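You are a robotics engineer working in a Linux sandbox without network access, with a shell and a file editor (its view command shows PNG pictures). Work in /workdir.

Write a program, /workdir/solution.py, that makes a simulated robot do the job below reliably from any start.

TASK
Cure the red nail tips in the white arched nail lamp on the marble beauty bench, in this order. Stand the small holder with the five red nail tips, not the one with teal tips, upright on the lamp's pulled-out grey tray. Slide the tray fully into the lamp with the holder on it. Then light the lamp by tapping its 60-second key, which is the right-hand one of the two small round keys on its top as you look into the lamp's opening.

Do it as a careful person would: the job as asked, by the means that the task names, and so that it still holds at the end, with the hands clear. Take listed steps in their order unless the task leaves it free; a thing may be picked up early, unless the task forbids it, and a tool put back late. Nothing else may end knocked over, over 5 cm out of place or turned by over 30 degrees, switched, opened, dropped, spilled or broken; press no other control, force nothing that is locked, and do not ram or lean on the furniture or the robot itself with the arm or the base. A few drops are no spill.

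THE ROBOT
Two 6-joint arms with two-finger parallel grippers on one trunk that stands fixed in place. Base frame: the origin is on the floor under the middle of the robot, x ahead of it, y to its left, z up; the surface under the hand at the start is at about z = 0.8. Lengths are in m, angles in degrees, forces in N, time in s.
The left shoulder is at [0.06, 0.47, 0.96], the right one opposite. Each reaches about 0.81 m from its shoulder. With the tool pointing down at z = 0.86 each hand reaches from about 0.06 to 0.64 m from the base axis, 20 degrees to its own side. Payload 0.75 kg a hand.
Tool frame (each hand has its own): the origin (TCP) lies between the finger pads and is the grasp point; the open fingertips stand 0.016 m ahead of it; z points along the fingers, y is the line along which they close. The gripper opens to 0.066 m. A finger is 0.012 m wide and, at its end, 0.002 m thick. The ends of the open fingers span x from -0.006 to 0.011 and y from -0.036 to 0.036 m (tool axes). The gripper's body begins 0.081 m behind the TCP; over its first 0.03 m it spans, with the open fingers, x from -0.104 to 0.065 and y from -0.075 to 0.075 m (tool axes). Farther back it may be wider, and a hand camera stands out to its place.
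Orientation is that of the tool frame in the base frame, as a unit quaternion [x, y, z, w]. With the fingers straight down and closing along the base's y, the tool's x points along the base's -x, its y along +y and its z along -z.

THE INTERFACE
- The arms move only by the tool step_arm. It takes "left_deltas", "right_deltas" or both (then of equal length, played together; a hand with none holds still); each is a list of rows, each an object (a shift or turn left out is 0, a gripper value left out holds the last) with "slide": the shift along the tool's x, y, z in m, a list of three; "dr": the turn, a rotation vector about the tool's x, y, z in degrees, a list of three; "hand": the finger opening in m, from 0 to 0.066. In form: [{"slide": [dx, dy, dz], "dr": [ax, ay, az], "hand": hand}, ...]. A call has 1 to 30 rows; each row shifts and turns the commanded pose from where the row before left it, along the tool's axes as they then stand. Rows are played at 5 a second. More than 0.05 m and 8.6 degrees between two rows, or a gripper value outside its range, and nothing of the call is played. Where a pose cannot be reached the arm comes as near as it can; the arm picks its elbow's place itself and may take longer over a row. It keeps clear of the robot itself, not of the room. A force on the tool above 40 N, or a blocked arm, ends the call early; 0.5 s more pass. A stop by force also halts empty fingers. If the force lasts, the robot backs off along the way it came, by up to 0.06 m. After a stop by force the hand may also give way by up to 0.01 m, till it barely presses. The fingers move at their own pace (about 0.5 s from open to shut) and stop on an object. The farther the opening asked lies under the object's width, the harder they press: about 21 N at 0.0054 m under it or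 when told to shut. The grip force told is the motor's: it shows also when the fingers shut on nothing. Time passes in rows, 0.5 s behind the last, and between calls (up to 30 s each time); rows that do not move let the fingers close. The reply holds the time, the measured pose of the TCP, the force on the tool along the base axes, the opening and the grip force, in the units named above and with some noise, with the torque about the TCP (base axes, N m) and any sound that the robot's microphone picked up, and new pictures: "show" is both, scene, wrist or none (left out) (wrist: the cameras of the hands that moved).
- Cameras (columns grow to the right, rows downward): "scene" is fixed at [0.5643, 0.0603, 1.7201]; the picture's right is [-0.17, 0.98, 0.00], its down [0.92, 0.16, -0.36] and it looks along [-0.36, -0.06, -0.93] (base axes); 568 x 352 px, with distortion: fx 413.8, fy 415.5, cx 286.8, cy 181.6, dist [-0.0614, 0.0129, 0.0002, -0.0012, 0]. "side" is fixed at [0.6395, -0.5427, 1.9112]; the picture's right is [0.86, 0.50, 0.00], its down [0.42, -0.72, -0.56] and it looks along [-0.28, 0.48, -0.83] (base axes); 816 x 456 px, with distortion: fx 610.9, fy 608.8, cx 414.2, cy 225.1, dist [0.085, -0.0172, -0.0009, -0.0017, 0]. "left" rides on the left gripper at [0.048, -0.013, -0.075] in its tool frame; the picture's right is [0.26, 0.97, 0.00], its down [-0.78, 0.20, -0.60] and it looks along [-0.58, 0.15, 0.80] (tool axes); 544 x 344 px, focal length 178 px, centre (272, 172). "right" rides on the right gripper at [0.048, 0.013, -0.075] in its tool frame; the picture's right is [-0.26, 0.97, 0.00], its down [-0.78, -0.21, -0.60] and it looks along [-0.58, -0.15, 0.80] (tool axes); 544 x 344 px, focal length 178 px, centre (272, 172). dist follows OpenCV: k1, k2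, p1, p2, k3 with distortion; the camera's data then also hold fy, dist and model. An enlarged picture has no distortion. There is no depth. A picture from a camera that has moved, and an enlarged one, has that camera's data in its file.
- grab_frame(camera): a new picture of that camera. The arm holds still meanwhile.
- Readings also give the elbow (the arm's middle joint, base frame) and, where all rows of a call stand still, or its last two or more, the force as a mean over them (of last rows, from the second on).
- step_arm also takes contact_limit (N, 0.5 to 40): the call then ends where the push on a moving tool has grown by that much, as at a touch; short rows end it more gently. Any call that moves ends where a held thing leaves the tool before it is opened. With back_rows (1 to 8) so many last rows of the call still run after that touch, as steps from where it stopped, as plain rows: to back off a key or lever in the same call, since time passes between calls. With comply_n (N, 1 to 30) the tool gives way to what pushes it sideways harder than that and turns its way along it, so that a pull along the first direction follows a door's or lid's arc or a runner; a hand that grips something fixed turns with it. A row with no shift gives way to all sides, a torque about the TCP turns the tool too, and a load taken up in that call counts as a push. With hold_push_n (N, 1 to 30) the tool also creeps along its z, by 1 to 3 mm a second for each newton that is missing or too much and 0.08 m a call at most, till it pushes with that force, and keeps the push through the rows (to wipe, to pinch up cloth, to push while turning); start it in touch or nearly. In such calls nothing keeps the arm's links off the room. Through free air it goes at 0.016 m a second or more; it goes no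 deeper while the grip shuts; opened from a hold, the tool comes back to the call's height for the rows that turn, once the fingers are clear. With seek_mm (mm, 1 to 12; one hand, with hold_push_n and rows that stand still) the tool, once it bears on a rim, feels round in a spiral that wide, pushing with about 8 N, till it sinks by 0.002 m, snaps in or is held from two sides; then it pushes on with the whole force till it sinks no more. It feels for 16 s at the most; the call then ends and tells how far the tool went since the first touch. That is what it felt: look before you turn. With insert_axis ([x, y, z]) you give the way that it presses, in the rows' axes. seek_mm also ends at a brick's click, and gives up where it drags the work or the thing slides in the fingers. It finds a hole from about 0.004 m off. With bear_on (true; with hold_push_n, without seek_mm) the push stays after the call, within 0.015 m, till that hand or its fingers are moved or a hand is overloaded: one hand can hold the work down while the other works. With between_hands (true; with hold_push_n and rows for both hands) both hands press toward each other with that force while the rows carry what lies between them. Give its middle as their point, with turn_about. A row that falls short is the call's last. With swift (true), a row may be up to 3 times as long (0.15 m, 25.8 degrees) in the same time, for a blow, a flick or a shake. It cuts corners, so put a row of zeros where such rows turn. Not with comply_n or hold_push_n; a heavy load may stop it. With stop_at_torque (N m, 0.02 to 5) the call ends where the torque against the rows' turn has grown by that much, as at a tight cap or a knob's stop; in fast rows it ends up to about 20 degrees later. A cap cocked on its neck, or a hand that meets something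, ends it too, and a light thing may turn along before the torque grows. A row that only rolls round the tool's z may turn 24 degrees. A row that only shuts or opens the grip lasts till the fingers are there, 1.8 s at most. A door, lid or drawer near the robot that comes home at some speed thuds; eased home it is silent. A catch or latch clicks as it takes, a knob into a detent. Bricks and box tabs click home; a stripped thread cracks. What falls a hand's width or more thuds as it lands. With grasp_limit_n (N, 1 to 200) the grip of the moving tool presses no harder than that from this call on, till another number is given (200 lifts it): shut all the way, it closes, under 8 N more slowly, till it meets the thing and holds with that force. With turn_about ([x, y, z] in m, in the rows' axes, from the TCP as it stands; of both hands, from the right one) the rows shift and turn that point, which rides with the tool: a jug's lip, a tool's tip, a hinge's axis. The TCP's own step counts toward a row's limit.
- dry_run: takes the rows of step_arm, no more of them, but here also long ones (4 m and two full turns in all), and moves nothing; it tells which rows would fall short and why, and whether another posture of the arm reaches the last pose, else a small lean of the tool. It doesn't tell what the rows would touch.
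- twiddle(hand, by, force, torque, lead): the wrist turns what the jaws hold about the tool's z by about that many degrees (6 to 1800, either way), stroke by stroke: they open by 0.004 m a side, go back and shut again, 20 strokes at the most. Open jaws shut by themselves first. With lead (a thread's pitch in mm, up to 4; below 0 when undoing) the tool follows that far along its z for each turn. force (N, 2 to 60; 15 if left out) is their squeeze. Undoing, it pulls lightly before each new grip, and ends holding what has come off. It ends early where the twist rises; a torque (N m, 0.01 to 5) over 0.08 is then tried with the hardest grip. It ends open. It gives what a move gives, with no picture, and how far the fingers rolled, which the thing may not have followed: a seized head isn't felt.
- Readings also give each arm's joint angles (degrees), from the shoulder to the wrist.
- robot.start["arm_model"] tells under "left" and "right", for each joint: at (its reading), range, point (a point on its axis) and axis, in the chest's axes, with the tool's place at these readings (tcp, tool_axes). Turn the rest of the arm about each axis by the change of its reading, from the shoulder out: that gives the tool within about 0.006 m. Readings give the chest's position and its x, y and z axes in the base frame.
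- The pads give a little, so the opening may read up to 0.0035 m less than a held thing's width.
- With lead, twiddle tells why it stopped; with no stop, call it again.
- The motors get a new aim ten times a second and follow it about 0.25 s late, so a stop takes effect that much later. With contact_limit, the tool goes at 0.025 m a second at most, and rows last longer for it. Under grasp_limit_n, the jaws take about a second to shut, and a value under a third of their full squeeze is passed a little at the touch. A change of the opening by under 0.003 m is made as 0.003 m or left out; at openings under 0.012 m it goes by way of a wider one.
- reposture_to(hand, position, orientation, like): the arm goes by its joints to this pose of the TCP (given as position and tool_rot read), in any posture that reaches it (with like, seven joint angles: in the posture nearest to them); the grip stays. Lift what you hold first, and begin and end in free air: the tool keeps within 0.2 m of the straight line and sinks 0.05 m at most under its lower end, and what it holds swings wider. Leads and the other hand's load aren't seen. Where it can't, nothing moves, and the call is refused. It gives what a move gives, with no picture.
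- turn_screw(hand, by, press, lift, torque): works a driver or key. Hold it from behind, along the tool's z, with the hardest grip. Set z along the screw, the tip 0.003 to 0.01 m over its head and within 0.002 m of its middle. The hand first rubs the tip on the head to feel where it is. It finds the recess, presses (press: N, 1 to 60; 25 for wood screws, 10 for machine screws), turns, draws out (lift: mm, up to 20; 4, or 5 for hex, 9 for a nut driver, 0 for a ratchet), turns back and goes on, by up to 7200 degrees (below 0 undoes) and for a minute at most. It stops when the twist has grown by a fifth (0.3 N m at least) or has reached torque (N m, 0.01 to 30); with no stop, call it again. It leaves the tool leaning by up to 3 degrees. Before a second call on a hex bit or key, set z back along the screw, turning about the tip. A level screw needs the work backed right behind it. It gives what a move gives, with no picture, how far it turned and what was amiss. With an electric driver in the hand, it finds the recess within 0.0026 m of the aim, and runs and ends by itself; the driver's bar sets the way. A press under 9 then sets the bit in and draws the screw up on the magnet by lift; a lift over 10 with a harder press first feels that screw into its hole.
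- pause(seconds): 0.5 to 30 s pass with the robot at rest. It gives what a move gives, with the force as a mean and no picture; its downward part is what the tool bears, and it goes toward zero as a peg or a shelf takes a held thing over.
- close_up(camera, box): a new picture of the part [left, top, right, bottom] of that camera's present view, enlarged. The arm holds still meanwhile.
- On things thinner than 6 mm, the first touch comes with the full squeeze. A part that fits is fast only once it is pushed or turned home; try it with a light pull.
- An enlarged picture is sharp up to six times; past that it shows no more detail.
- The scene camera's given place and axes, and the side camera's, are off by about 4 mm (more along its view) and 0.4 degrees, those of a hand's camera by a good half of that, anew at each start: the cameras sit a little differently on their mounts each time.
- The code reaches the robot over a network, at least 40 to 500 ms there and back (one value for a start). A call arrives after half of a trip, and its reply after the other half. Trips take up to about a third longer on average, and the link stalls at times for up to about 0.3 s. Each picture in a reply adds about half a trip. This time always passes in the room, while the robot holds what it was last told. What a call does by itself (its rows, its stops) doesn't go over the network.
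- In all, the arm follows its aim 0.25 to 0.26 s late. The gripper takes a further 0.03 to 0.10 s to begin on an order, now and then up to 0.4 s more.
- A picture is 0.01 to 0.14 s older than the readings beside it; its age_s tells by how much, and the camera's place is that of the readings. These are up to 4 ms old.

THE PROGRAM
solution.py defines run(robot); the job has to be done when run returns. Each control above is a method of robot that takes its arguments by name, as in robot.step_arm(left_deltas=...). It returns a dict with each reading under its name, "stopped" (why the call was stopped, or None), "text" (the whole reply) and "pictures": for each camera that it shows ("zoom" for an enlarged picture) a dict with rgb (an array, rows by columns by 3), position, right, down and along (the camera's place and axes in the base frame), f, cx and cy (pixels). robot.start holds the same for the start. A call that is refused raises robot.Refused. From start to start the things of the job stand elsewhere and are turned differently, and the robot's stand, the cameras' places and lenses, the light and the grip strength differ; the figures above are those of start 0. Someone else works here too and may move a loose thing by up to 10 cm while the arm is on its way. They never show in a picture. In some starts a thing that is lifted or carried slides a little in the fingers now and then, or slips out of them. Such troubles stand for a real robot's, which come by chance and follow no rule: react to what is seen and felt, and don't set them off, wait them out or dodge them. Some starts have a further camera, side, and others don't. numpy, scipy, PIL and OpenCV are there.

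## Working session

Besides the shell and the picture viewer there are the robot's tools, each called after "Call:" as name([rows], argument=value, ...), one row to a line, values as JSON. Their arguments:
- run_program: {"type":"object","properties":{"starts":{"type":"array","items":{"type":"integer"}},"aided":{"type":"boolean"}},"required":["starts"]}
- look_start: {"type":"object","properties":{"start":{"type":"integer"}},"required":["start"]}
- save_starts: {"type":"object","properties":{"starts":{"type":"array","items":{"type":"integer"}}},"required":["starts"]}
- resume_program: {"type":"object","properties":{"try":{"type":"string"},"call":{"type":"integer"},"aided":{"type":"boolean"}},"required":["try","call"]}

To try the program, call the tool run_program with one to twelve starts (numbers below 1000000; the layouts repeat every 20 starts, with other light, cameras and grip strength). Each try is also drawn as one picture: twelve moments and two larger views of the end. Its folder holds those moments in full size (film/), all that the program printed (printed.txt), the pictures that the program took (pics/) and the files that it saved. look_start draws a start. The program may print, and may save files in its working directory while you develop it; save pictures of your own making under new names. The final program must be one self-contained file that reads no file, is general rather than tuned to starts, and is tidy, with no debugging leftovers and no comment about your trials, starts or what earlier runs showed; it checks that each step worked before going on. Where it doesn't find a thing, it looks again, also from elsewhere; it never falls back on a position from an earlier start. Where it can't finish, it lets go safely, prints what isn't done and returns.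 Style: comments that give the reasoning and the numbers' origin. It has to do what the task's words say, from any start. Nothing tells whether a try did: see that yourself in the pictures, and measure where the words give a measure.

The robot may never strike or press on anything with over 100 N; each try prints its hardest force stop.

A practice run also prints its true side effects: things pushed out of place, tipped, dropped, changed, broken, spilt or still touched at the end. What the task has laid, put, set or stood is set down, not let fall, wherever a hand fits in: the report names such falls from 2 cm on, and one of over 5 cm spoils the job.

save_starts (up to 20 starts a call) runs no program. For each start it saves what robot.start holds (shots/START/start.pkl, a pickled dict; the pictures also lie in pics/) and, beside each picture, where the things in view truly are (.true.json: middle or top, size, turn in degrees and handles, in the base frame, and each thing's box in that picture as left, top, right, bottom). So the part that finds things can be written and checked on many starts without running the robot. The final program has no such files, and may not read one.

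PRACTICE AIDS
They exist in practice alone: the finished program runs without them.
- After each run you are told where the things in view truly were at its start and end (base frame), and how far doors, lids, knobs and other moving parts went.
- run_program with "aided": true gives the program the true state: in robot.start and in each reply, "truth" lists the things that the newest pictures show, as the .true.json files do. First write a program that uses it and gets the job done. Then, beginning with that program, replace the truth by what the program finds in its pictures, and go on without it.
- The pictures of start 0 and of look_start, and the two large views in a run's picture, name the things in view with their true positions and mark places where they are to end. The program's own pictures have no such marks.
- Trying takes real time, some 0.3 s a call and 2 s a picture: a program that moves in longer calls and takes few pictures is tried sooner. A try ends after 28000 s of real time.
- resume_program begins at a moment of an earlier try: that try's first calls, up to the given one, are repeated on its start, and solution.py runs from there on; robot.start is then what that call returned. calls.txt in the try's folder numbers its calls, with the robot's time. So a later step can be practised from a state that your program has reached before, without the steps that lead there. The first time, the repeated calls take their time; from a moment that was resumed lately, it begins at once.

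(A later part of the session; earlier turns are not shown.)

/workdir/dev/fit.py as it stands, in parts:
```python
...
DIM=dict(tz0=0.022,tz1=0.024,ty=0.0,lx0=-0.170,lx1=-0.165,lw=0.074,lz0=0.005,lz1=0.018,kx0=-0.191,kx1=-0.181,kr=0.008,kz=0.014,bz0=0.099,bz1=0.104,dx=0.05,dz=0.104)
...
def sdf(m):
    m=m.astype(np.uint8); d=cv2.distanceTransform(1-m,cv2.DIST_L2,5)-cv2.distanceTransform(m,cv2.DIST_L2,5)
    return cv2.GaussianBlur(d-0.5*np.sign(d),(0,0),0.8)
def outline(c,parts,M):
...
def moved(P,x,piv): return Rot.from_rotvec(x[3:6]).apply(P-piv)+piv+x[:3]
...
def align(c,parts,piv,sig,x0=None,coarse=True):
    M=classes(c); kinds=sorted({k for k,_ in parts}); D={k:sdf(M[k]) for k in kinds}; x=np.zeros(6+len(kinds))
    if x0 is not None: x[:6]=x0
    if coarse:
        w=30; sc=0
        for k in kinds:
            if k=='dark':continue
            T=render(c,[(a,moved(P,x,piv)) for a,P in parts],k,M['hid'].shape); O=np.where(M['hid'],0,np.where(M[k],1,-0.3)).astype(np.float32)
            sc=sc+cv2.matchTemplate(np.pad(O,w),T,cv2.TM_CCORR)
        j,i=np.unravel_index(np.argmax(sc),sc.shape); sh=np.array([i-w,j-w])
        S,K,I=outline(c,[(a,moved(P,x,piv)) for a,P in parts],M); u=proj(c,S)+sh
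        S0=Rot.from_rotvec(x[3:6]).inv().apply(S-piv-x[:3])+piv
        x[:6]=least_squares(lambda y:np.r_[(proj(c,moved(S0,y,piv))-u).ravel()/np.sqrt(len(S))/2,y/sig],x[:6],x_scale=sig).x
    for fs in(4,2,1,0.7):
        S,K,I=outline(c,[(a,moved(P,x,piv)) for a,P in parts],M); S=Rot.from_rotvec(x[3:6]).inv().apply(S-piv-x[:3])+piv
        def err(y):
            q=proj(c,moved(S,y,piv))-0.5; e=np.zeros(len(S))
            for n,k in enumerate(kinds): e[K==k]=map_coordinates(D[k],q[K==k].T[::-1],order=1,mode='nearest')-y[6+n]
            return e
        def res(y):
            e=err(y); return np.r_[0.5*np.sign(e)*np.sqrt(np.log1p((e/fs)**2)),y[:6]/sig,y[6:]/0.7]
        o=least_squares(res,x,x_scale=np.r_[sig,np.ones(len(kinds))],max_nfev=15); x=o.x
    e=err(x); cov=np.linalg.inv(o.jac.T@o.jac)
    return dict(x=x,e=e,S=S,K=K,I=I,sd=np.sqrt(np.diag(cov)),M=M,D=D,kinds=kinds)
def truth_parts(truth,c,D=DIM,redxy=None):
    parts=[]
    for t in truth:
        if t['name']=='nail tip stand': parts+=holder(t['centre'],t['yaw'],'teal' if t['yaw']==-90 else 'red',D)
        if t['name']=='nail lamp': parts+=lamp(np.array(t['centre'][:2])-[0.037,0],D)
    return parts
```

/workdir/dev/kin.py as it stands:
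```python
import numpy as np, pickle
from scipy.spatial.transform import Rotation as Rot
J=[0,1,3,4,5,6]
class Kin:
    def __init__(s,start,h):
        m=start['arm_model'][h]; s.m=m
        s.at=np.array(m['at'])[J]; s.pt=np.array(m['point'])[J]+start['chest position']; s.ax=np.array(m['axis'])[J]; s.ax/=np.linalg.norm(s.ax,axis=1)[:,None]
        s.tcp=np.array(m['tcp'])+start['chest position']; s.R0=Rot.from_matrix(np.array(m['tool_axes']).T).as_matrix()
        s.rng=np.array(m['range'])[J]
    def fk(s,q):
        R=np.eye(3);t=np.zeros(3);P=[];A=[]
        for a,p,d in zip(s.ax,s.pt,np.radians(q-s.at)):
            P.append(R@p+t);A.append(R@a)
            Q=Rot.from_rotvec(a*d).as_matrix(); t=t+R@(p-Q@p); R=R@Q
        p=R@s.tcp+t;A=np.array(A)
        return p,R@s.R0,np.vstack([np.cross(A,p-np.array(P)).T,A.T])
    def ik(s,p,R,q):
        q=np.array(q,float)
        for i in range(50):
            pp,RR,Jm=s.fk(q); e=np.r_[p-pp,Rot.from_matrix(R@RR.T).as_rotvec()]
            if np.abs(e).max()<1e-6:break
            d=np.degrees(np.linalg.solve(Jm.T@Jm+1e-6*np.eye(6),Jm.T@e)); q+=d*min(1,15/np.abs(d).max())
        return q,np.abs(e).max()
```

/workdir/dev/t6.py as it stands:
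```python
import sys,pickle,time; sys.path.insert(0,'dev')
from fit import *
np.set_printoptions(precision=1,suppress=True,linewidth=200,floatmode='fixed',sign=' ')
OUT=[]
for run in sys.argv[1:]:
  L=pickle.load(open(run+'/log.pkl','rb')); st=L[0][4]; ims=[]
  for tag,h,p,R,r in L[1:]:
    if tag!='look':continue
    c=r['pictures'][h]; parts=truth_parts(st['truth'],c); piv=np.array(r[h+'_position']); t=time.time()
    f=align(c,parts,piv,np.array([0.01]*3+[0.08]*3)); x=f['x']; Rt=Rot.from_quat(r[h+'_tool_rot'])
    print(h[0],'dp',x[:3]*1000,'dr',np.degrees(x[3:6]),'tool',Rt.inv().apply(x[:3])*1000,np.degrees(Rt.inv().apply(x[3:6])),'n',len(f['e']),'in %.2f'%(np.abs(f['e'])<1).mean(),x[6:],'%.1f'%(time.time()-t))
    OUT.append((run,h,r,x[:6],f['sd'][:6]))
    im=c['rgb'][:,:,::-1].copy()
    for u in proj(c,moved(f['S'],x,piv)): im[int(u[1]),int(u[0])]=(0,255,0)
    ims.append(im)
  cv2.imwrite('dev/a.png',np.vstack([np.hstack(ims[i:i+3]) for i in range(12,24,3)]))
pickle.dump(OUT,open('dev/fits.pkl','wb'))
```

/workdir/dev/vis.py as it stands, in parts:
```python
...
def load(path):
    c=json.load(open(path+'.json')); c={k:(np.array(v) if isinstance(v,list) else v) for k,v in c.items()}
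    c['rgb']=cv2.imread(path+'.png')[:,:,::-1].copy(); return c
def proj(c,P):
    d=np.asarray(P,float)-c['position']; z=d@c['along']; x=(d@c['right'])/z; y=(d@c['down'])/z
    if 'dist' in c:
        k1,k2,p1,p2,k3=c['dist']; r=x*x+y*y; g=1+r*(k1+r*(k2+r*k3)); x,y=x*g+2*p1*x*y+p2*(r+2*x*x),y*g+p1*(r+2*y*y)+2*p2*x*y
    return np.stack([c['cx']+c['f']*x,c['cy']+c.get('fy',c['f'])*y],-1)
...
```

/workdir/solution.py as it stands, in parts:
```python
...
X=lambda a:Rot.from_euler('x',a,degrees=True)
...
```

```bash
cd /workdir; cat > dev/t7.py <<'E'
import sys,pickle,time; sys.path.insert(0,'dev')
from fit import *
import fit
np.set_printoptions(precision=2,suppress=True,linewidth=200)
views=[]
for run in sys.argv[1:]:
  L=pickle.load(open(run+'/log.pkl','rb')); st=L[0][4]
  views+=[(r['pictures'][h],st['truth'],np.array(r[h+'_position'])) for tag,h,p,R,r in L[1:] if tag=='look']
D=dict(DIM); names=['tz0','ty','lx0','lx1','lw','lz0','lz1','kx0','kx1','kr','kz','bz0','bz1','dx','dz']
sig=np.array([0.01]*3+[0.08]*3); X=[None]*len(views)
def vertexwise(c,truth,D,x,piv,M):
    pass
for it in range(5):
    A=np.eye(len(names))/0.003**2; b=-np.array([D[n]-DIM[n] for n in names])/0.003**2; inl=[]
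    for v,(c,truth,piv) in enumerate(views):
        parts=truth_parts(truth,c,D); f=align(c,parts,piv,sig,X[v],coarse=X[v] is None); X[v]=f['x'][:6]; x=f['x']; inl.append((np.abs(f['e'])<1).mean())
        if inl[-1]<0.6: X[v]=None; continue
        # samples as convex combos: move each sample with its nearest two vertices
        S,K,I=f['S'],f['K'],f['I']; vis=[p for k,p in parts if ((moved(p,x,piv)-c['position'])@c['along']).min()>=0.02]; idx=[j for j,(k,p) in enumerate(parts) if ((moved(p,x,piv)-c['position'])@c['along']).min()>=0.02]
        Wt=[]
        for s,i in zip(S,I):
            P=vis[i]; d=P[:,None]-P[None]; t=np.clip(np.einsum('ijk,jk->ij',d,s-P)/((d*d).sum(2)+1e-12),0,1); e=np.linalg.norm(P[None]+t[...,None]*d-s,axis=2); a,bb=np.unravel_index(e.argmin(),e.shape); Wt.append((idx[i],a,bb,t[a,bb]))
        def err(y,DD):
            pp=truth_parts(truth,c,DD); Q=np.array([pp[i][1][a]*t+pp[i][1][bb]*(1-t) for i,a,bb,t in Wt]); q=proj(c,moved(Q,y,piv))-0.5; e=np.zeros(len(S))
            for n,k in enumerate(f['kinds']): e[K==k]=map_coordinates(f['D'][k],q[K==k].T[::-1],order=1,mode='nearest')-y[6+n]
            return e
        e=err(x,D); w=1/(1+(e/1.0)**2)
        Jx=np.array([(err(x+np.eye(len(x))[i]*h,D)-err(x-np.eye(len(x))[i]*h,D))/2/h for i,h in enumerate([3e-4]*3+[2e-3]*3+[0.1]*(len(x)-6))]).T
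        Jd=np.array([(err(x,{**D,n:D[n]+3e-4})-err(x,{**D,n:D[n]-3e-4}))/6e-4 for n in names]).T
        H=Jx.T@(w[:,None]*Jx)+np.diag(1/np.r_[sig,[0.7]*(len(x)-6)]**2); B=Jx.T@(w[:,None]*Jd); Hi=np.linalg.inv(H)
        A+=Jd.T@(w[:,None]*Jd)-B.T@Hi@B; b-=Jd.T@(w*e)
    d=np.linalg.solve(A,b)
    for n,v in zip(names,d): D[n]+=v
    print(np.mean(inl),{n:round(float(D[n])*1000,1) for n in names})
E
python3 dev/t7.py runs/003_start0 runs/003_start2
```

```text
0.8009322759683366 {'tz0': 22.4, 'ty': 1.4, 'lx0': -171.4, 'lx1': -164.9, 'lw': 74.1, 'lz0': 4.3, 'lz1': 16.2, 'kx0': -191.7, 'kx1': -180.4, 'kr': 8.4, 'kz': 12.4, 'bz0': 98.2, 'bz1': 102.1, 'dx': 50.8, 'dz': 101.7}
0.9400893075479875 {'tz0': 22.7, 'ty': 2.0, 'lx0': -171.4, 'lx1': -164.7, 'lw': 73.9, 'lz0': 4.1, 'lz1': 16.0, 'kx0': -191.6, 'kx1': -180.1, 'kr': 8.5, 'kz': 12.2, 'bz0': 98.5, 'bz1': 102.3, 'dx': 51.0, 'dz': 101.8}
0.9488905189172042 {'tz0': 22.7, 'ty': 2.1, 'lx0': -171.4, 'lx1': -164.6, 'lw': 73.8, 'lz0': 4.0, 'lz1': 15.9, 'kx0': -191.6, 'kx1': -180.1, 'kr': 8.5, 'kz': 12.1, 'bz0': 98.2, 'bz1': 102.0, 'dx': 51.1, 'dz': 101.5}
0.9495956811305706 {'tz0': 22.7, 'ty': 2.1, 'lx0': -171.5, 'lx1': -164.6, 'lw': 73.8, 'lz0': 4.0, 'lz1': 15.9, 'kx0': -191.6, 'kx1': -180.0, 'kr': 8.5, 'kz': 12.0, 'bz0': 98.1, 'bz1': 101.9, 'dx': 51.1, 'dz': 101.3}
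0.9490382325471097 {'tz0': 22.7, 'ty': 2.1, 'lx0': -171.5, 'lx1': -164.6, 'lw': 73.8, 'lz0': 4.0, 'lz1': 15.9, 'kx0': -191.6, 'kx1': -180.0, 'kr': 8.5, 'kz': 12.0, 'bz0': 98.1, 'bz1': 101.9, 'dx': 51.1, 'dz': 101.3}
```

View /workdir/dev/a.png

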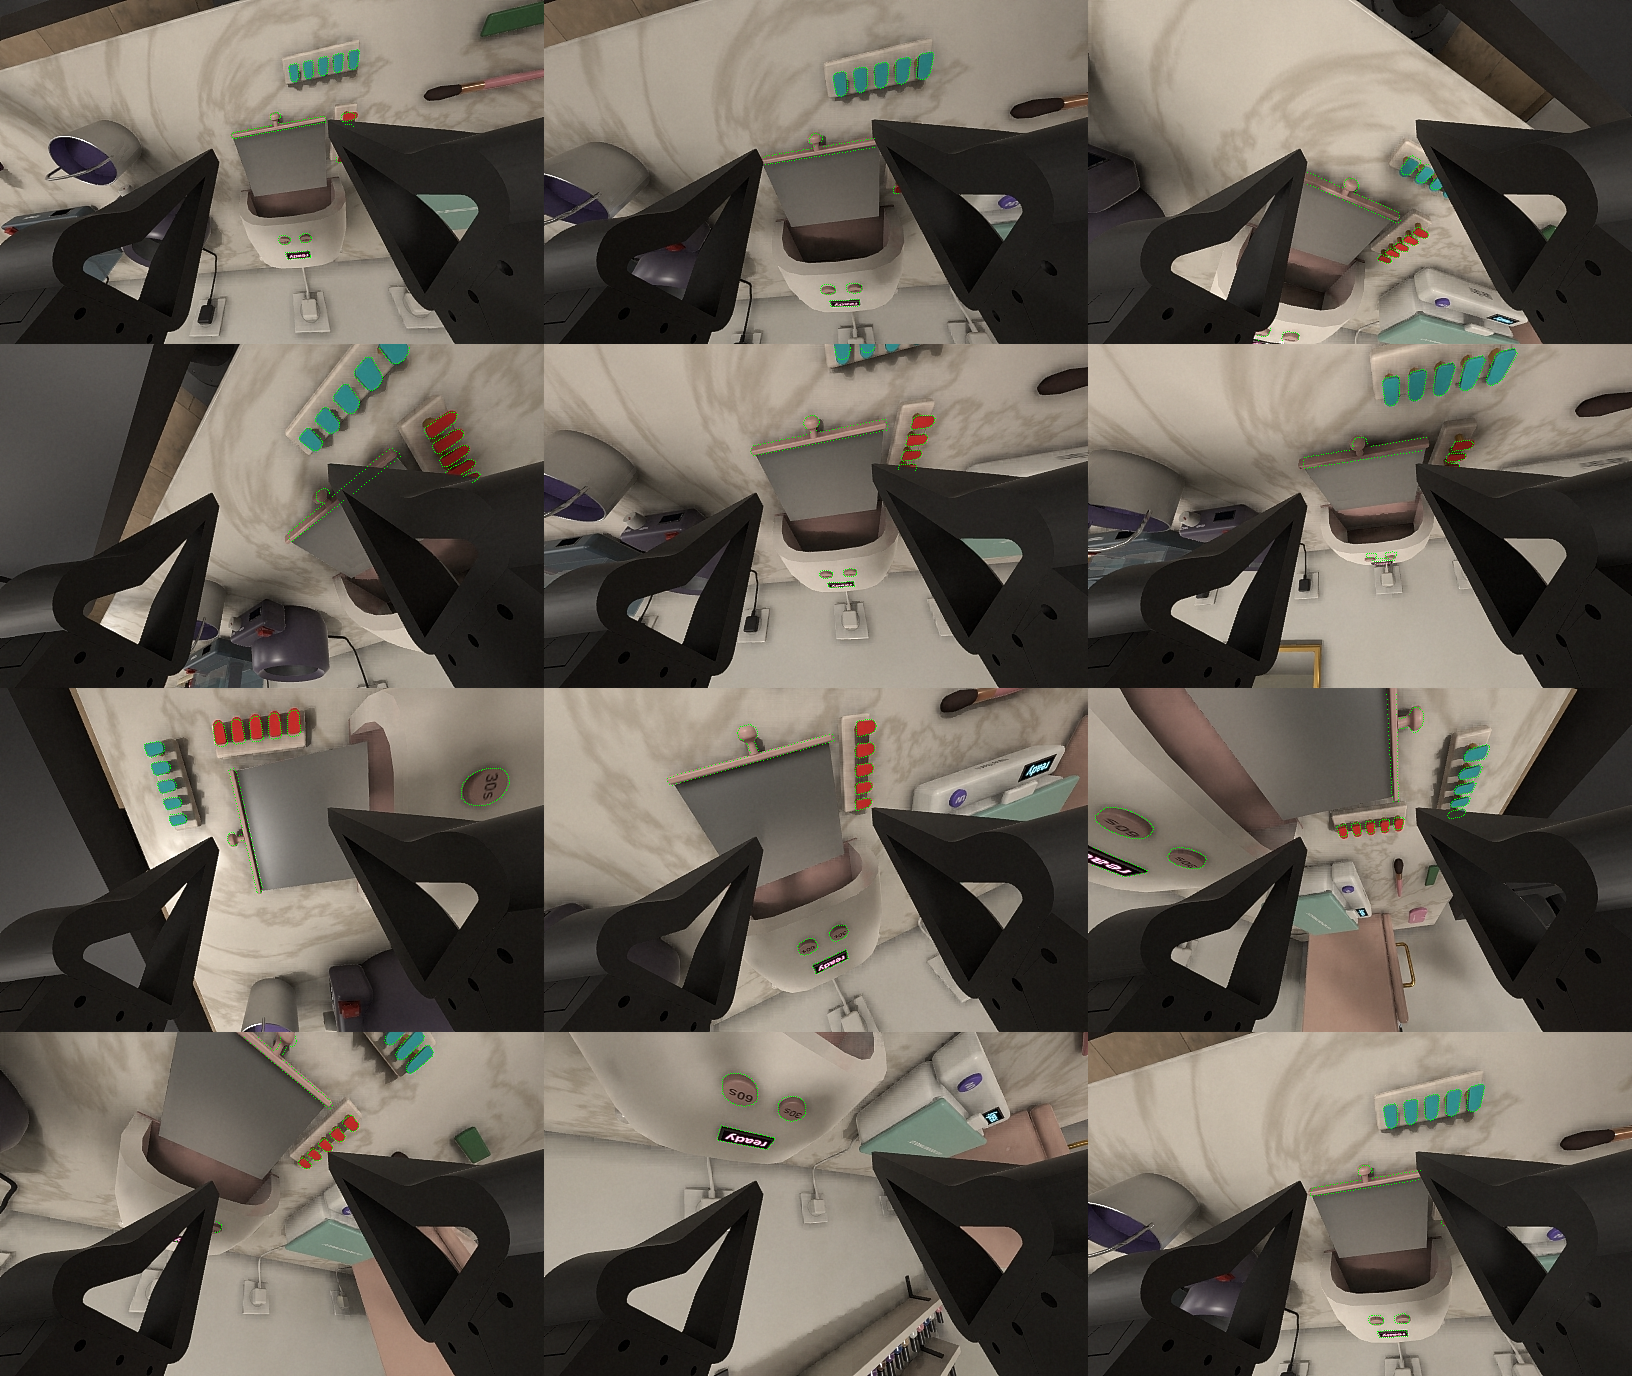

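```bash
cd /workdir; python3 - <<'E'
import re
s=open('dev/fit.py').read()
s=re.sub(r"DIM=dict\(.*\)\n","DIM=dict(tz0=0.0247,tz1=0.026,ty=0.002,lx0=-0.1712,lx1=-0.1648,lw=0.074,lz0=0.006,lz1=0.018,kx0=-0.1915,kx1=-0.180,kr=0.0084,kz=0.014,bz0=0.100,bz1=0.104,dx=0.051,dz=0.1033)\n",s,1)
s=s.replace("sd=np.sqrt(np.diag(cov))","sd=cov")
open('dev/fit.py','w').write(s)
s=open('dev/t6.py').read().replace("f['sd'][:6]","f['sd'][:6,:6],(np.abs(f['e'])<1).mean()")
open('dev/t6.py','w').write(s)
E
python3 dev/t6.py runs/003_start0 runs/003_start2 > /dev/null; cat > dev/t8.py <<'E'
import sys,pickle; sys.path.insert(0,'dev')
from kin import *
np.set_printoptions(precision=1,suppress=True,linewidth=200,floatmode='fixed',sign=' ')
OUT=pickle.load(open('dev/fits.pkl','rb'))
def skew(v): return np.array([[0,-v[2],v[1]],[v[2],0,-v[0]],[-v[1],v[0],0]])
for run in sorted({o[0] for o in OUT}):
  st=pickle.load(open(run+'/log.pkl','rb'))[0][4]
  for h in('left','right'):
    K=Kin(st,h); V=[o for o in OUT if o[0]==run and o[1]==h and o[5]>0.8]
    for model in range(3):
        A=[];b=[];W=[]
        for _,_,r,x,cov,_ in V:
            q=np.array(r[h+'_joint angles'])[J]; p,R,Jm=K.fk(q)
            M=[Jm,np.vstack([R,np.zeros((3,3))])]; s=[0.03]*6+[0.003]*3
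            if model>0: M.append(np.vstack([np.zeros((3,3)),R])); s+=[0.02]*3; M.append(np.vstack([np.eye(3),np.zeros((3,3))])); s+=[0.01]*3
            if model>1: M.append(Jm*np.radians(q-[60,35,60,0,80,60])); s+=[0.03]*6
            A.append(np.hstack(M)); b.append(-x); W.append(np.linalg.cholesky(np.linalg.inv(cov+np.diag([0.001]*3+[0.004]*3)**2)).T)
        th=np.linalg.lstsq(np.vstack([w@a for w,a in zip(W,A)]+[np.diag(1/np.array(s))]),np.r_[np.concatenate([w@v for w,v in zip(W,b)]),np.zeros(len(s))],rcond=None)[0]
        E=np.array([a@th-v for a,v in zip(A,b)])*([1000]*3+[57.3]*3)
        print(run,h,model,len(V),'rms',np.sqrt((E**2).mean(0)),'dq',np.degrees(th[:6]),'tool',th[6:9]*1000,np.degrees(th[9:12]),'base',th[12:15]*1000,'gain',th[15:]*100)
        if model==1 and h=='left': print(E)
E
python3 dev/t8.py
```

```text
<stdin>:3: DeprecationWarning: 'count' is passed as positional argument
scipy/optimize/_numdiff.py:686: RuntimeWarning: invalid value encountered in subtract
  df = [f_eval - f0 for f_eval in f_evals]
Traceback (most recent call last):
  File "/workdir/dev/t6.py", line 10, in <module>
    f=align(c,parts,piv,np.array([0.01]*3+[0.08]*3)); x=f['x']; Rt=Rot.from_quat(r[h+'_tool_rot'])
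  File "/workdir/dev/fit.py", line 80, in align
    o=least_squares(res,x,x_scale=np.r_[sig,np.ones(len(kinds))],max_nfev=15); x=o.x
ValueError: Residuals are not finite in the initial point.
Traceback (most recent call last):
  File "/workdir/dev/t8.py", line 9, in <module>
    K=Kin(st,h); V=[o for o in OUT if o[0]==run and o[1]==h and o[5]>0.8]
                                                                ~^^^
IndexError: tuple index out of range
```

```bash
cd /workdir; python3 - <<'E'
s=open('dev/fit.py').read()
s=s.replace("    return cv2.GaussianBlur(d-0.5*np.sign(d)","    d=np.clip(d,-30,30)\n    return cv2.GaussianBlur(d-0.5*np.sign(d)")
open('dev/fit.py','w').write(s)
E
python3 dev/t6.py runs/003_start0 runs/003_start2 > dev/o.txt; awk '{for(i=1;i<=NF;i++) if($i=="in") printf "%s ",$(i+1)}' dev/o.txt; echo; python3 dev/t8.py
```

```text
0.96 0.93 0.90 0.93 0.89 0.90 0.96 0.87 0.87 0.84 0.99 0.92 0.96 0.97 0.96 0.93 0.94 0.92 0.96 0.94 0.98 0.94 1.00 0.97 0.99 0.98 0.93 0.92 0.99 0.92 0.95 0.95 0.90 0.95 1.00 0.95 0.97 0.99 0.99 0.92 0.97 0.96 0.98 0.97 0.94 0.99 1.00 0.99 
runs/003_start0 left 0 12 rms [ 0.9  1.6  0.6  0.4  0.4  0.3] dq [-0.5 -1.4  2.2  3.0 -3.0  0.2] tool [ 1.9 -1.3 -1.3] [] base [] gain []
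runs/003_start0 left 1 12 rms [ 0.6  0.8  0.6  0.4  0.3  0.1] dq [-1.1 -0.1 -0.2  3.1 -2.1 -0.3] tool [ 0.9 -1.5 -0.9] [ 0.1 -0.1  0.1] base [-8.4  3.1  0.2] gain []
[[ 0.8 -1.5  0.4  0.4  0.1  0.1]
 [-0.2  0.1  0.0 -0.0 -0.1 -0.0]
 [ 0.3  0.3 -0.0 -0.4  0.3 -0.1]
 [-0.6  0.5 -0.2 -0.2 -0.1 -0.2]
 [ 0.2  0.3 -0.0 -0.0 -0.0  0.1]
 [ 0.2  0.0 -0.1 -0.1  0.0 -0.0]
 [-0.8 -0.4 -0.1  0.2 -0.2  0.0]
 [ 0.2 -0.3  0.1  0.1  0.1 -0.1]
 [-0.4 -0.2 -0.3 -0.0 -0.1  0.1]
 [ 1.4 -1.7  1.6  1.1  0.6  0.3]
 [ 0.0  1.2  1.1 -0.4  0.7 -0.2]
 [ 0.1 -0.1  0.2  0.1 -0.0 -0.0]]
runs/003_start0 left 2 12 rms [ 0.5  0.8  0.6  0.4  0.3  0.1] dq [-1.1 -0.1 -0.1  3.1 -2.0 -0.3] tool [ 0.9 -1.6 -1.5] [ 0.1 -0.1  0.1] base [-8.5  2.6 -0.5] gain [ 0.0  0.2  0.3  0.2  0.4  0.1]
runs/003_start0 right 0 12 rms [ 0.9  1.4  0.7  0.3  0.3  0.3] dq [-0.2 -1.4  2.2  2.2 -3.3  0.7] tool [ 2.1  0.2 -0.6] [] base [] gain []
runs/003_start0 right 1 12 rms [ 0.4  0.8  0.5  0.3  0.2  0.1] dq [-0.7  0.0 -0.5  2.3 -2.1  0.1] tool [ 1.3  0.5 -0.5] [-0.1 -0.2  0.1] base [-7.8 -3.7 -1.0] gain []
runs/003_start0 right 2 12 rms [ 0.4  0.8  0.5  0.3  0.2  0.1] dq [-0.6 -0.1 -0.3  2.3 -2.0  0.2] tool [ 1.3  0.5 -1.0] [-0.1 -0.2  0.1] base [-7.2 -3.2 -2.4] gain [ 0.3  0.1  0.2  0.3  0.3  0.1]
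runs/003_start2 left 0 12 rms [ 0.4  0.5  0.3  0.2  0.3  0.2] dq [ 0.6 -0.0  0.2 -1.4 -0.7  2.3] tool [ 3.6 -1.9 -7.4] [] base [] gain []
runs/003_start2 left 1 12 rms [ 0.4  0.4  0.5  0.1  0.3  0.1] dq [ 0.2  0.1  0.4 -1.4 -1.0  1.3] tool [ 3.4 -2.0 -5.9] [-0.2  0.0 -0.6] base [-3.8 -1.7  3.3] gain []
[[ 0.4  0.3 -0.1 -0.1  0.0  0.1]
 [-0.2 -0.1 -0.1  0.1 -0.1 -0.0]
 [-0.1 -0.3 -0.0  0.0  0.1 -0.2]
 [-0.7  0.0 -0.6 -0.0 -0.2 -0.1]
 [ 0.5  0.2 -0.3  0.0 -0.0  0.0]
 [ 0.5 -0.2  0.5  0.1  0.1 -0.1]
 [-0.8  0.3  0.0 -0.2 -0.3 -0.1]
 [-0.3 -0.4 -0.2  0.1  0.0  0.0]
 [-0.0 -0.0  0.2 -0.1  0.2 -0.0]
 [ 0.0 -0.0  0.0  0.1 -0.1  0.2]
 [ 0.7  1.1  1.3 -0.3  0.8 -0.1]
 [-0.1 -0.0 -0.2 -0.0 -0.0 -0.0]]
runs/003_start2 left 2 12 rms [ 0.4  0.3  0.4  0.1  0.2  0.1] dq [ 0.2 -0.0  0.5 -1.3 -1.0  1.3] tool [ 3.5 -2.1 -5.5] [-0.2 -0.0 -0.6] base [-3.7 -2.3  3.5] gain [-0.0  0.0 -0.0 -0.5  0.0  0.2]
runs/003_start2 right 0 12 rms [ 0.5  0.7  0.5  0.1  0.2  0.1] dq [-0.3  0.1 -0.2 -0.2  1.2 -3.6] tool [ 0.9  1.0  0.1] [] base [] gain []
runs/003_start2 right 1 12 rms [ 0.4  0.4  0.4  0.2  0.2  0.1] dq [ 0.1  0.1 -0.0 -0.2  1.0 -2.2] tool [ 1.3  1.1 -0.2] [-0.1 -0.0 -1.0] base [ 3.7 -1.7  1.1] gain []
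runs/003_start2 right 2 12 rms [ 0.4  0.4  0.4  0.2  0.2  0.1] dq [ 0.2  0.1 -0.1 -0.2  1.1 -2.2] tool [ 1.3  1.1 -0.4] [-0.1 -0.0 -1.0] base [ 4.1 -1.9  0.6] gain [ 0.2 -0.0  0.2  0.3  0.1  0.1]
```

```bash
cd /workdir; cat > dev/t9.py <<'E'
import sys,pickle; sys.path.insert(0,'dev')
from fit import *
rows=[]
for h in('left','right'):
  ims=[]
  for s in (2,9,14):
    st=pickle.load(open(f'shots/{s}/start.pkl','rb')); c=st['pictures'][h]; p=np.array(st[h+'_position']); R=Rot.from_quat(st[h+'_tool_rot'])
    im=(np.clip((c['rgb'][95:205,180:365,::-1]/255.)**0.55*1.2,0,1)*255).astype(np.uint8); im=cv2.resize(im,None,fx=4,fy=4,interpolation=cv2.INTER_CUBIC)
    for y in(-0.033,0.033):
        for x in(-0.006,0.006):
            u=(proj(c,p+R.apply([x,y,0.016]))-[180,95])*4; cv2.circle(im,tuple(u.round().astype(int).tolist()),3,(0,0,255),-1)
    ims.append(im)
  rows.append(np.vstack(ims))
cv2.imwrite('dev/a.png',np.hstack(rows))
E
python3 dev/t9.py
```

```text
(no output)
```

View /workdir/dev/a.png

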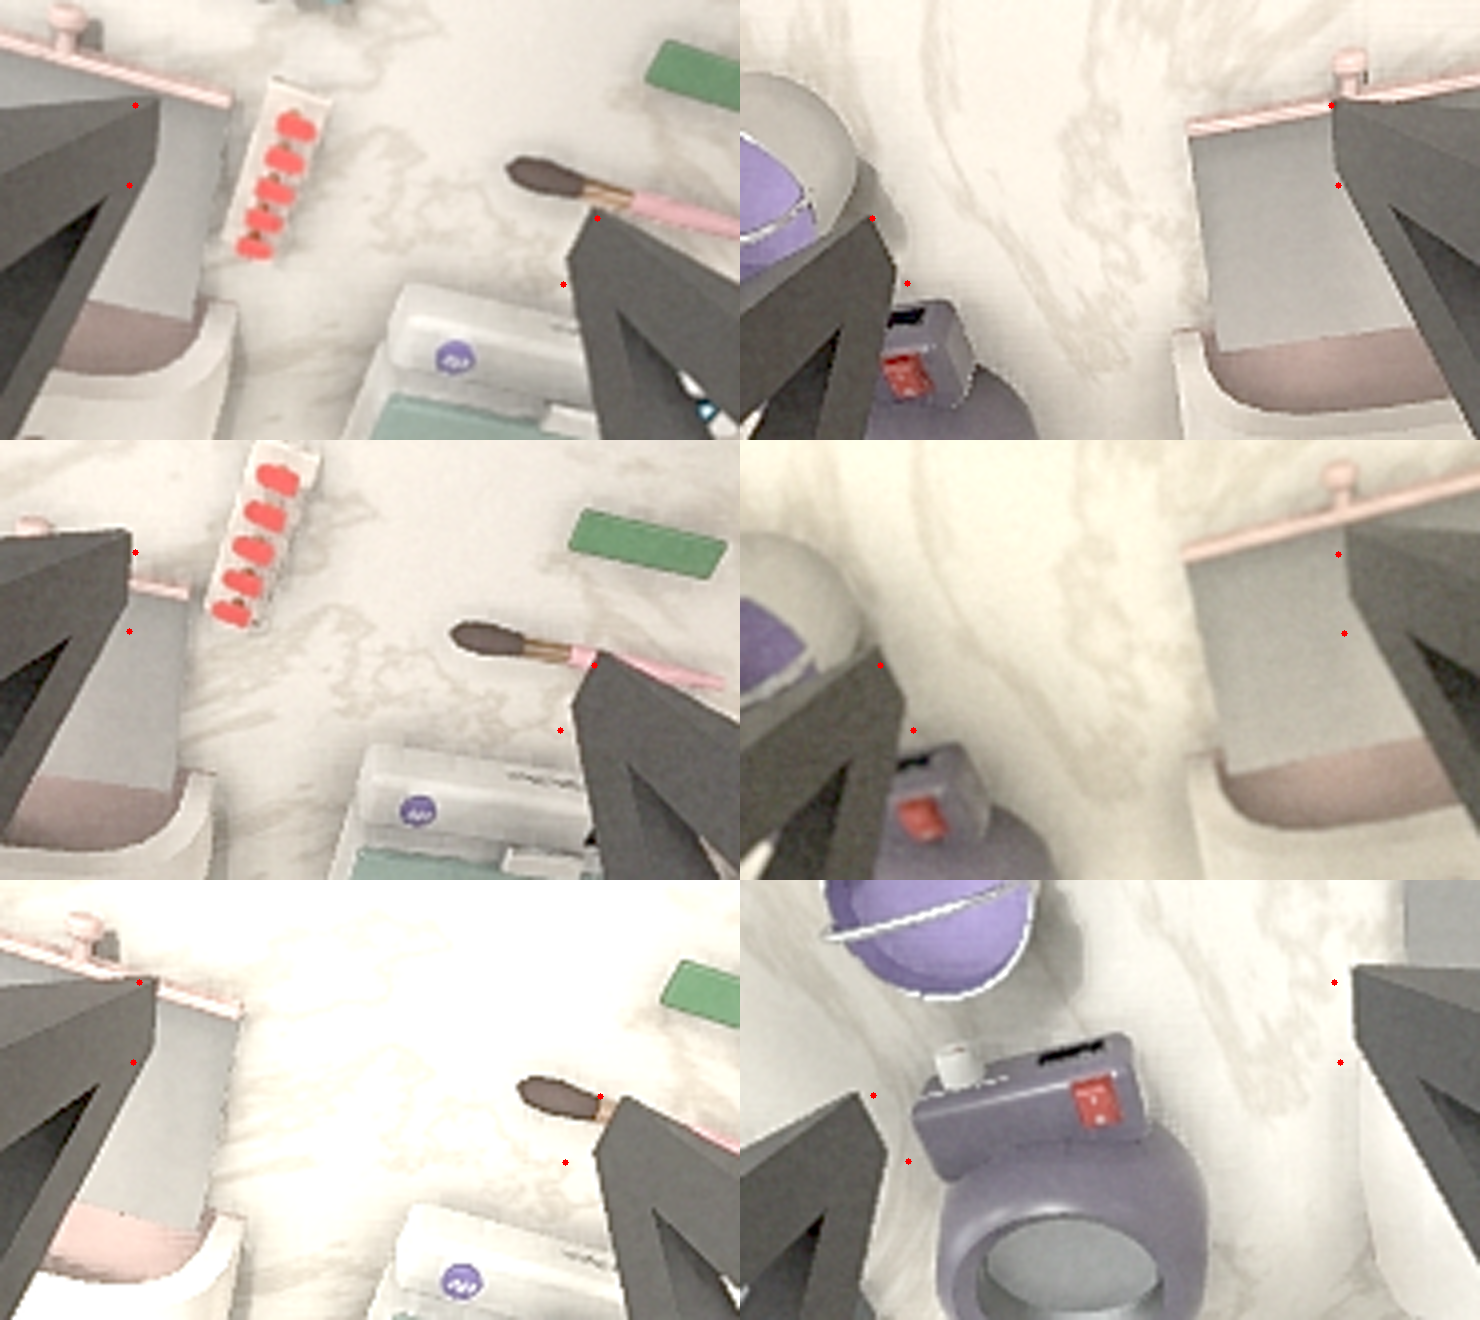

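```bash
cd /workdir; cat > dev/t10.py <<'E'
import sys,pickle; sys.path.insert(0,'dev')
from fit import *
from scipy.optimize import minimize
np.set_printoptions(precision=2,suppress=True,linewidth=200)
V=[]
for h in('left','right'):
  for s in range(20):
    st=pickle.load(open(f'shots/{s}/start.pkl','rb')); c=dict(st['pictures'][h]); p=np.array(st[h+'_position']); R=Rot.from_quat(st[h+'_tool_rot']).inv()
    sg=1 if h=='left' else -1
    cam=dict(position=np.array([0.0482,-0.0128*sg,-0.075]),right=np.array([0.2557*sg,0.9668,0]),along=np.array([-0.5775,0.1528*sg,0.802]),f=c['f'],cx=c['cx'],cy=c['cy']); cam['down']=np.cross(cam['along'],cam['right'])
    g=cv2.GaussianBlur(c['rgb'].astype(np.float32).mean(2),(0,0),1.0); g/=np.percentile(g,80)
    V.append((cam,np.gradient(g),st[h+'_finger_gap'],(R.apply(c['position']-p)-cam['position'])*1000,R.apply(c['along'])-cam['along']))
print(np.array([v[3] for v in V[:20]]).mean(0),np.array([v[3] for v in V[20:]]).mean(0),np.array([v[4] for v in V[:20]]).mean(0)*57,np.array([v[4] for v in V[20:]]).mean(0)*57)
def samples(m,gap,cam):
    xd,y2,xb,y1,xa,xc,y0=m; P=[];N=[]
    for s in(-1,1):
        g=gap/2+y0; pts=np.array([[xd,s*(g+y2),-0.004],[xb,s*(g+y1),0.016],[xb,s*g,0.016],[xa,s*g,0.016],[xc,s*g,-0.004]])
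        for a,b in((0,1),(2,3),(3,4)):
            t=np.linspace(0.1,0.9,10)[:,None]; P.append(pts[a]*(1-t)+pts[b]*t); d=proj(cam,pts[b])-proj(cam,pts[a]); N+=[-s*np.array([d[1],-d[0]])/np.linalg.norm(d)]*10
    return np.vstack(P),np.array(N)
def score(d,v,P,N):
    u=proj(v[0],P-d[...,None,:])-0.5; at=[u[...,1],u[...,0]]
    return np.sqrt(np.maximum(0,map_coordinates(v[1][1],at,order=1)*N[:,0]+map_coordinates(v[1][0],at,order=1)*N[:,1])+1e-3).mean(-1)
m=np.array([0.016,0.012,0.0075,0.001,-0.002,-0.008,0]); G=np.stack(np.meshgrid(*[np.arange(-0.008,0.0081,0.001)]*3),-1).reshape(-1,3)
for it in range(6):
    ds=[];sc=[]
    for v in V:
        P,N=samples(m,v[2],v[0]); d=G[np.argmax(score(G,v,P,N))]
        o=minimize(lambda d:-score(d/1000,v,P,N),d*1000,method='Nelder-Mead',options=dict(initial_simplex=d*1000+np.vstack([np.zeros(3),np.eye(3)*0.5]),xatol=0.02)); ds.append(o.x/1000); sc.append(-o.fun)
    ds=np.array(ds); print('mean',ds[:20].mean(0)*1000,ds[20:].mean(0)*1000,'sd',ds.std(0)*1000,np.mean(sc),np.min(sc),m*1000); ds[:,0]-=ds[:,0].mean()
    o=minimize(lambda x:-sum(score(d,v,*samples(np.r_[x/1000,0],v[2],v[0])) for d,v in zip(ds,V)),m[:6]*1000,method='Powell',options=dict(maxiter=2,xtol=0.01)); m=np.r_[o.x/1000,0]
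print(np.hstack([ds[:20],ds[20:]])[:6]*1000)
E
python3 dev/t10.py
```

```text
[-0.42  0.33  0.08] [-0.5   0.07 -0.26] [0.03 0.02 0.02] [ 0.06 -0.03  0.03]
mean [-0.51  0.24  0.18] [-1.66 -0.63  1.28] sd [1.76 1.36 2.56] 0.2877036661064383 0.19823307959090164 [16.  12.   7.5  1.  -2.  -8.   0. ]
mean [ 1.02  0.3  -0.14] [-0.22 -0.62  0.94] sd [1.67 1.36 2.53] 0.35413560236912045 0.25621064534418764 [16.01  2.25  9.5  -0.46 -1.1  -4.62  0.  ]
mean [ 0.69  0.29 -0.34] [-0.48 -0.6   0.78] sd [1.64 1.37 2.55] 0.3594863999626578 0.2634492097435634 [14.96  3.11  8.96  1.15 -1.38 -4.53  0.  ]
mean [ 0.64  0.29 -0.44] [-0.54 -0.59  0.75] sd [1.65 1.37 2.54] 0.3602978892222643 0.26329336569983686 [14.82  3.4   8.7   1.67 -1.3  -4.56  0.  ]
mean [ 0.61  0.28 -0.44] [-0.57 -0.58  0.73] sd [1.65 1.37 2.56] 0.360712921108038 0.2636146632980333 [14.75  3.61  8.53  2.04 -1.29 -4.57  0.  ]
mean [ 0.63  0.27 -0.44] [-0.55 -0.58  0.71] sd [1.66 1.37 2.57] 0.36188016912961773 0.26565726958060965 [14.46  4.73  8.06  3.62 -1.31 -4.52  0.  ]
[[ 0.49 -0.85 -1.71  0.98 -0.21 -1.31]
 [ 2.48  0.82 -1.06 -1.62  0.15  1.32]
 [ 2.97 -1.18 -6.66  0.77  0.66 -0.56]
 [-0.83 -0.42  2.35 -0.6   1.3  -0.37]
 [-3.58  0.44  4.58 -0.17 -1.43  2.69]
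 [ 1.45 -0.23 -3.15 -1.6  -1.43  1.14]]
```

```bash
cd /workdir; cat dev/kin.py > solution.py; cat >> solution.py <<'E'
LOG=[]
def att(head,tilt): return (Rot.from_euler('z',head,degrees=True)*Rot.from_euler('y',180-tilt,degrees=True)).as_matrix()
def run(robot):
    st=robot.start; K={h:Kin(st,h) for h in('left','right')}; cmd={}; Q={}
    LOG.append(('start',None,None,None,st))
    def sync(h,p,R):
        r=robot.reposture_to(hand=h,position=list(p),orientation=Rot.from_matrix(R).as_quat().tolist(),like=Q.get(h,st[h+'_joint angles']))
        cmd[h]=(np.array(p),R); Q[h]=r[h+'_joint angles']; LOG.append(('sync',h,np.array(p),R,r)); return r
    def go(tag,h,p2,R2,sp=0.025,still=0,hand=None,**k):
        p,R=cmd[h]; p2=np.array(p2,float); rv=Rot.from_matrix(R.T@R2).as_rotvec(); n=int(max(1,np.ceil(np.linalg.norm(p2-p)/sp),np.ceil(np.degrees(np.linalg.norm(rv))/6)))
        rows=[]
        for i in range(n):
            rows.append({'slide':(R.T@(p2-p)/n).tolist(),'dr':np.degrees(rv/n).tolist()}); R=R@Rot.from_rotvec(rv/n).as_matrix()
            if hand is not None: rows[-1]['hand']=hand
        r=robot.step_arm(**{h+'_deltas':rows+[{'slide':[0,0,0]}]*still},**k); cmd[h]=(p2,R2); Q[h]=r[h+'_joint angles']
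        LOG.append((tag,h,p2,R2,r))
        if r['stopped'] or 'reach' in r['text']: print(tag,h,p2,r['stopped'],[l for l in r['text'].split('\n') if not l.startswith(('left_','right_','chest'))])
        return r
    for h,s in(('left',1),('right',-1)): r=sync(h,[0.2,0.35*s,1.08],att(0,0))
    print(r['text']); robot.grab_frame(camera='scene')
    rng=np.random.default_rng(int(st['left_position'][0]*1e4))
    for h,s in(('left',1),('right',-1)):
        go('in',h,[0.25,0.1*s,1.0],att(-45*s,10),still=2)
        n=0
        while n<22:
            p=rng.uniform([0.22,-0.05,0.9],[0.40,0.17,1.0])*[1,s,1]; R=att(-s*rng.uniform(0,90),rng.uniform(0,35))
            q,e=K[h].ik(p,R,np.array(Q[h])[J])
            if e>1e-4 or q[2]<42: continue
            go('free',h,p,R,still=2); n+=1
        if h=='right':
            R=att(45,20); sync(h,[0.23,-0.2,0.88],R)
            go('shut',h,[0.23,-0.2,0.85],R,hand=0,still=2)
            r=go('touch',h,[0.23,-0.2,0.78],R,sp=0.004,contact_limit=5); print(r['text'])
            go('zero',h,[0.23,-0.2,0.78],R,still=2)
            go('up',h,[0.23,-0.2,0.85],R,still=2)
            go('down',h,[0.23,-0.2,0.82],R,still=2)
            sync(h,[0.23,-0.2,0.88],R)
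            for z in np.arange(0.84,0.775,-0.006): go('press',h,[0.23,-0.2,z],R,still=2)
            go('up',h,[0.23,-0.2,0.95],R,still=2)
        sync(h,[0.2,0.35*s,1.08],att(0,0))
    pickle.dump(LOG,open('log.pkl','wb'))
E
```

```text
(no output)
```

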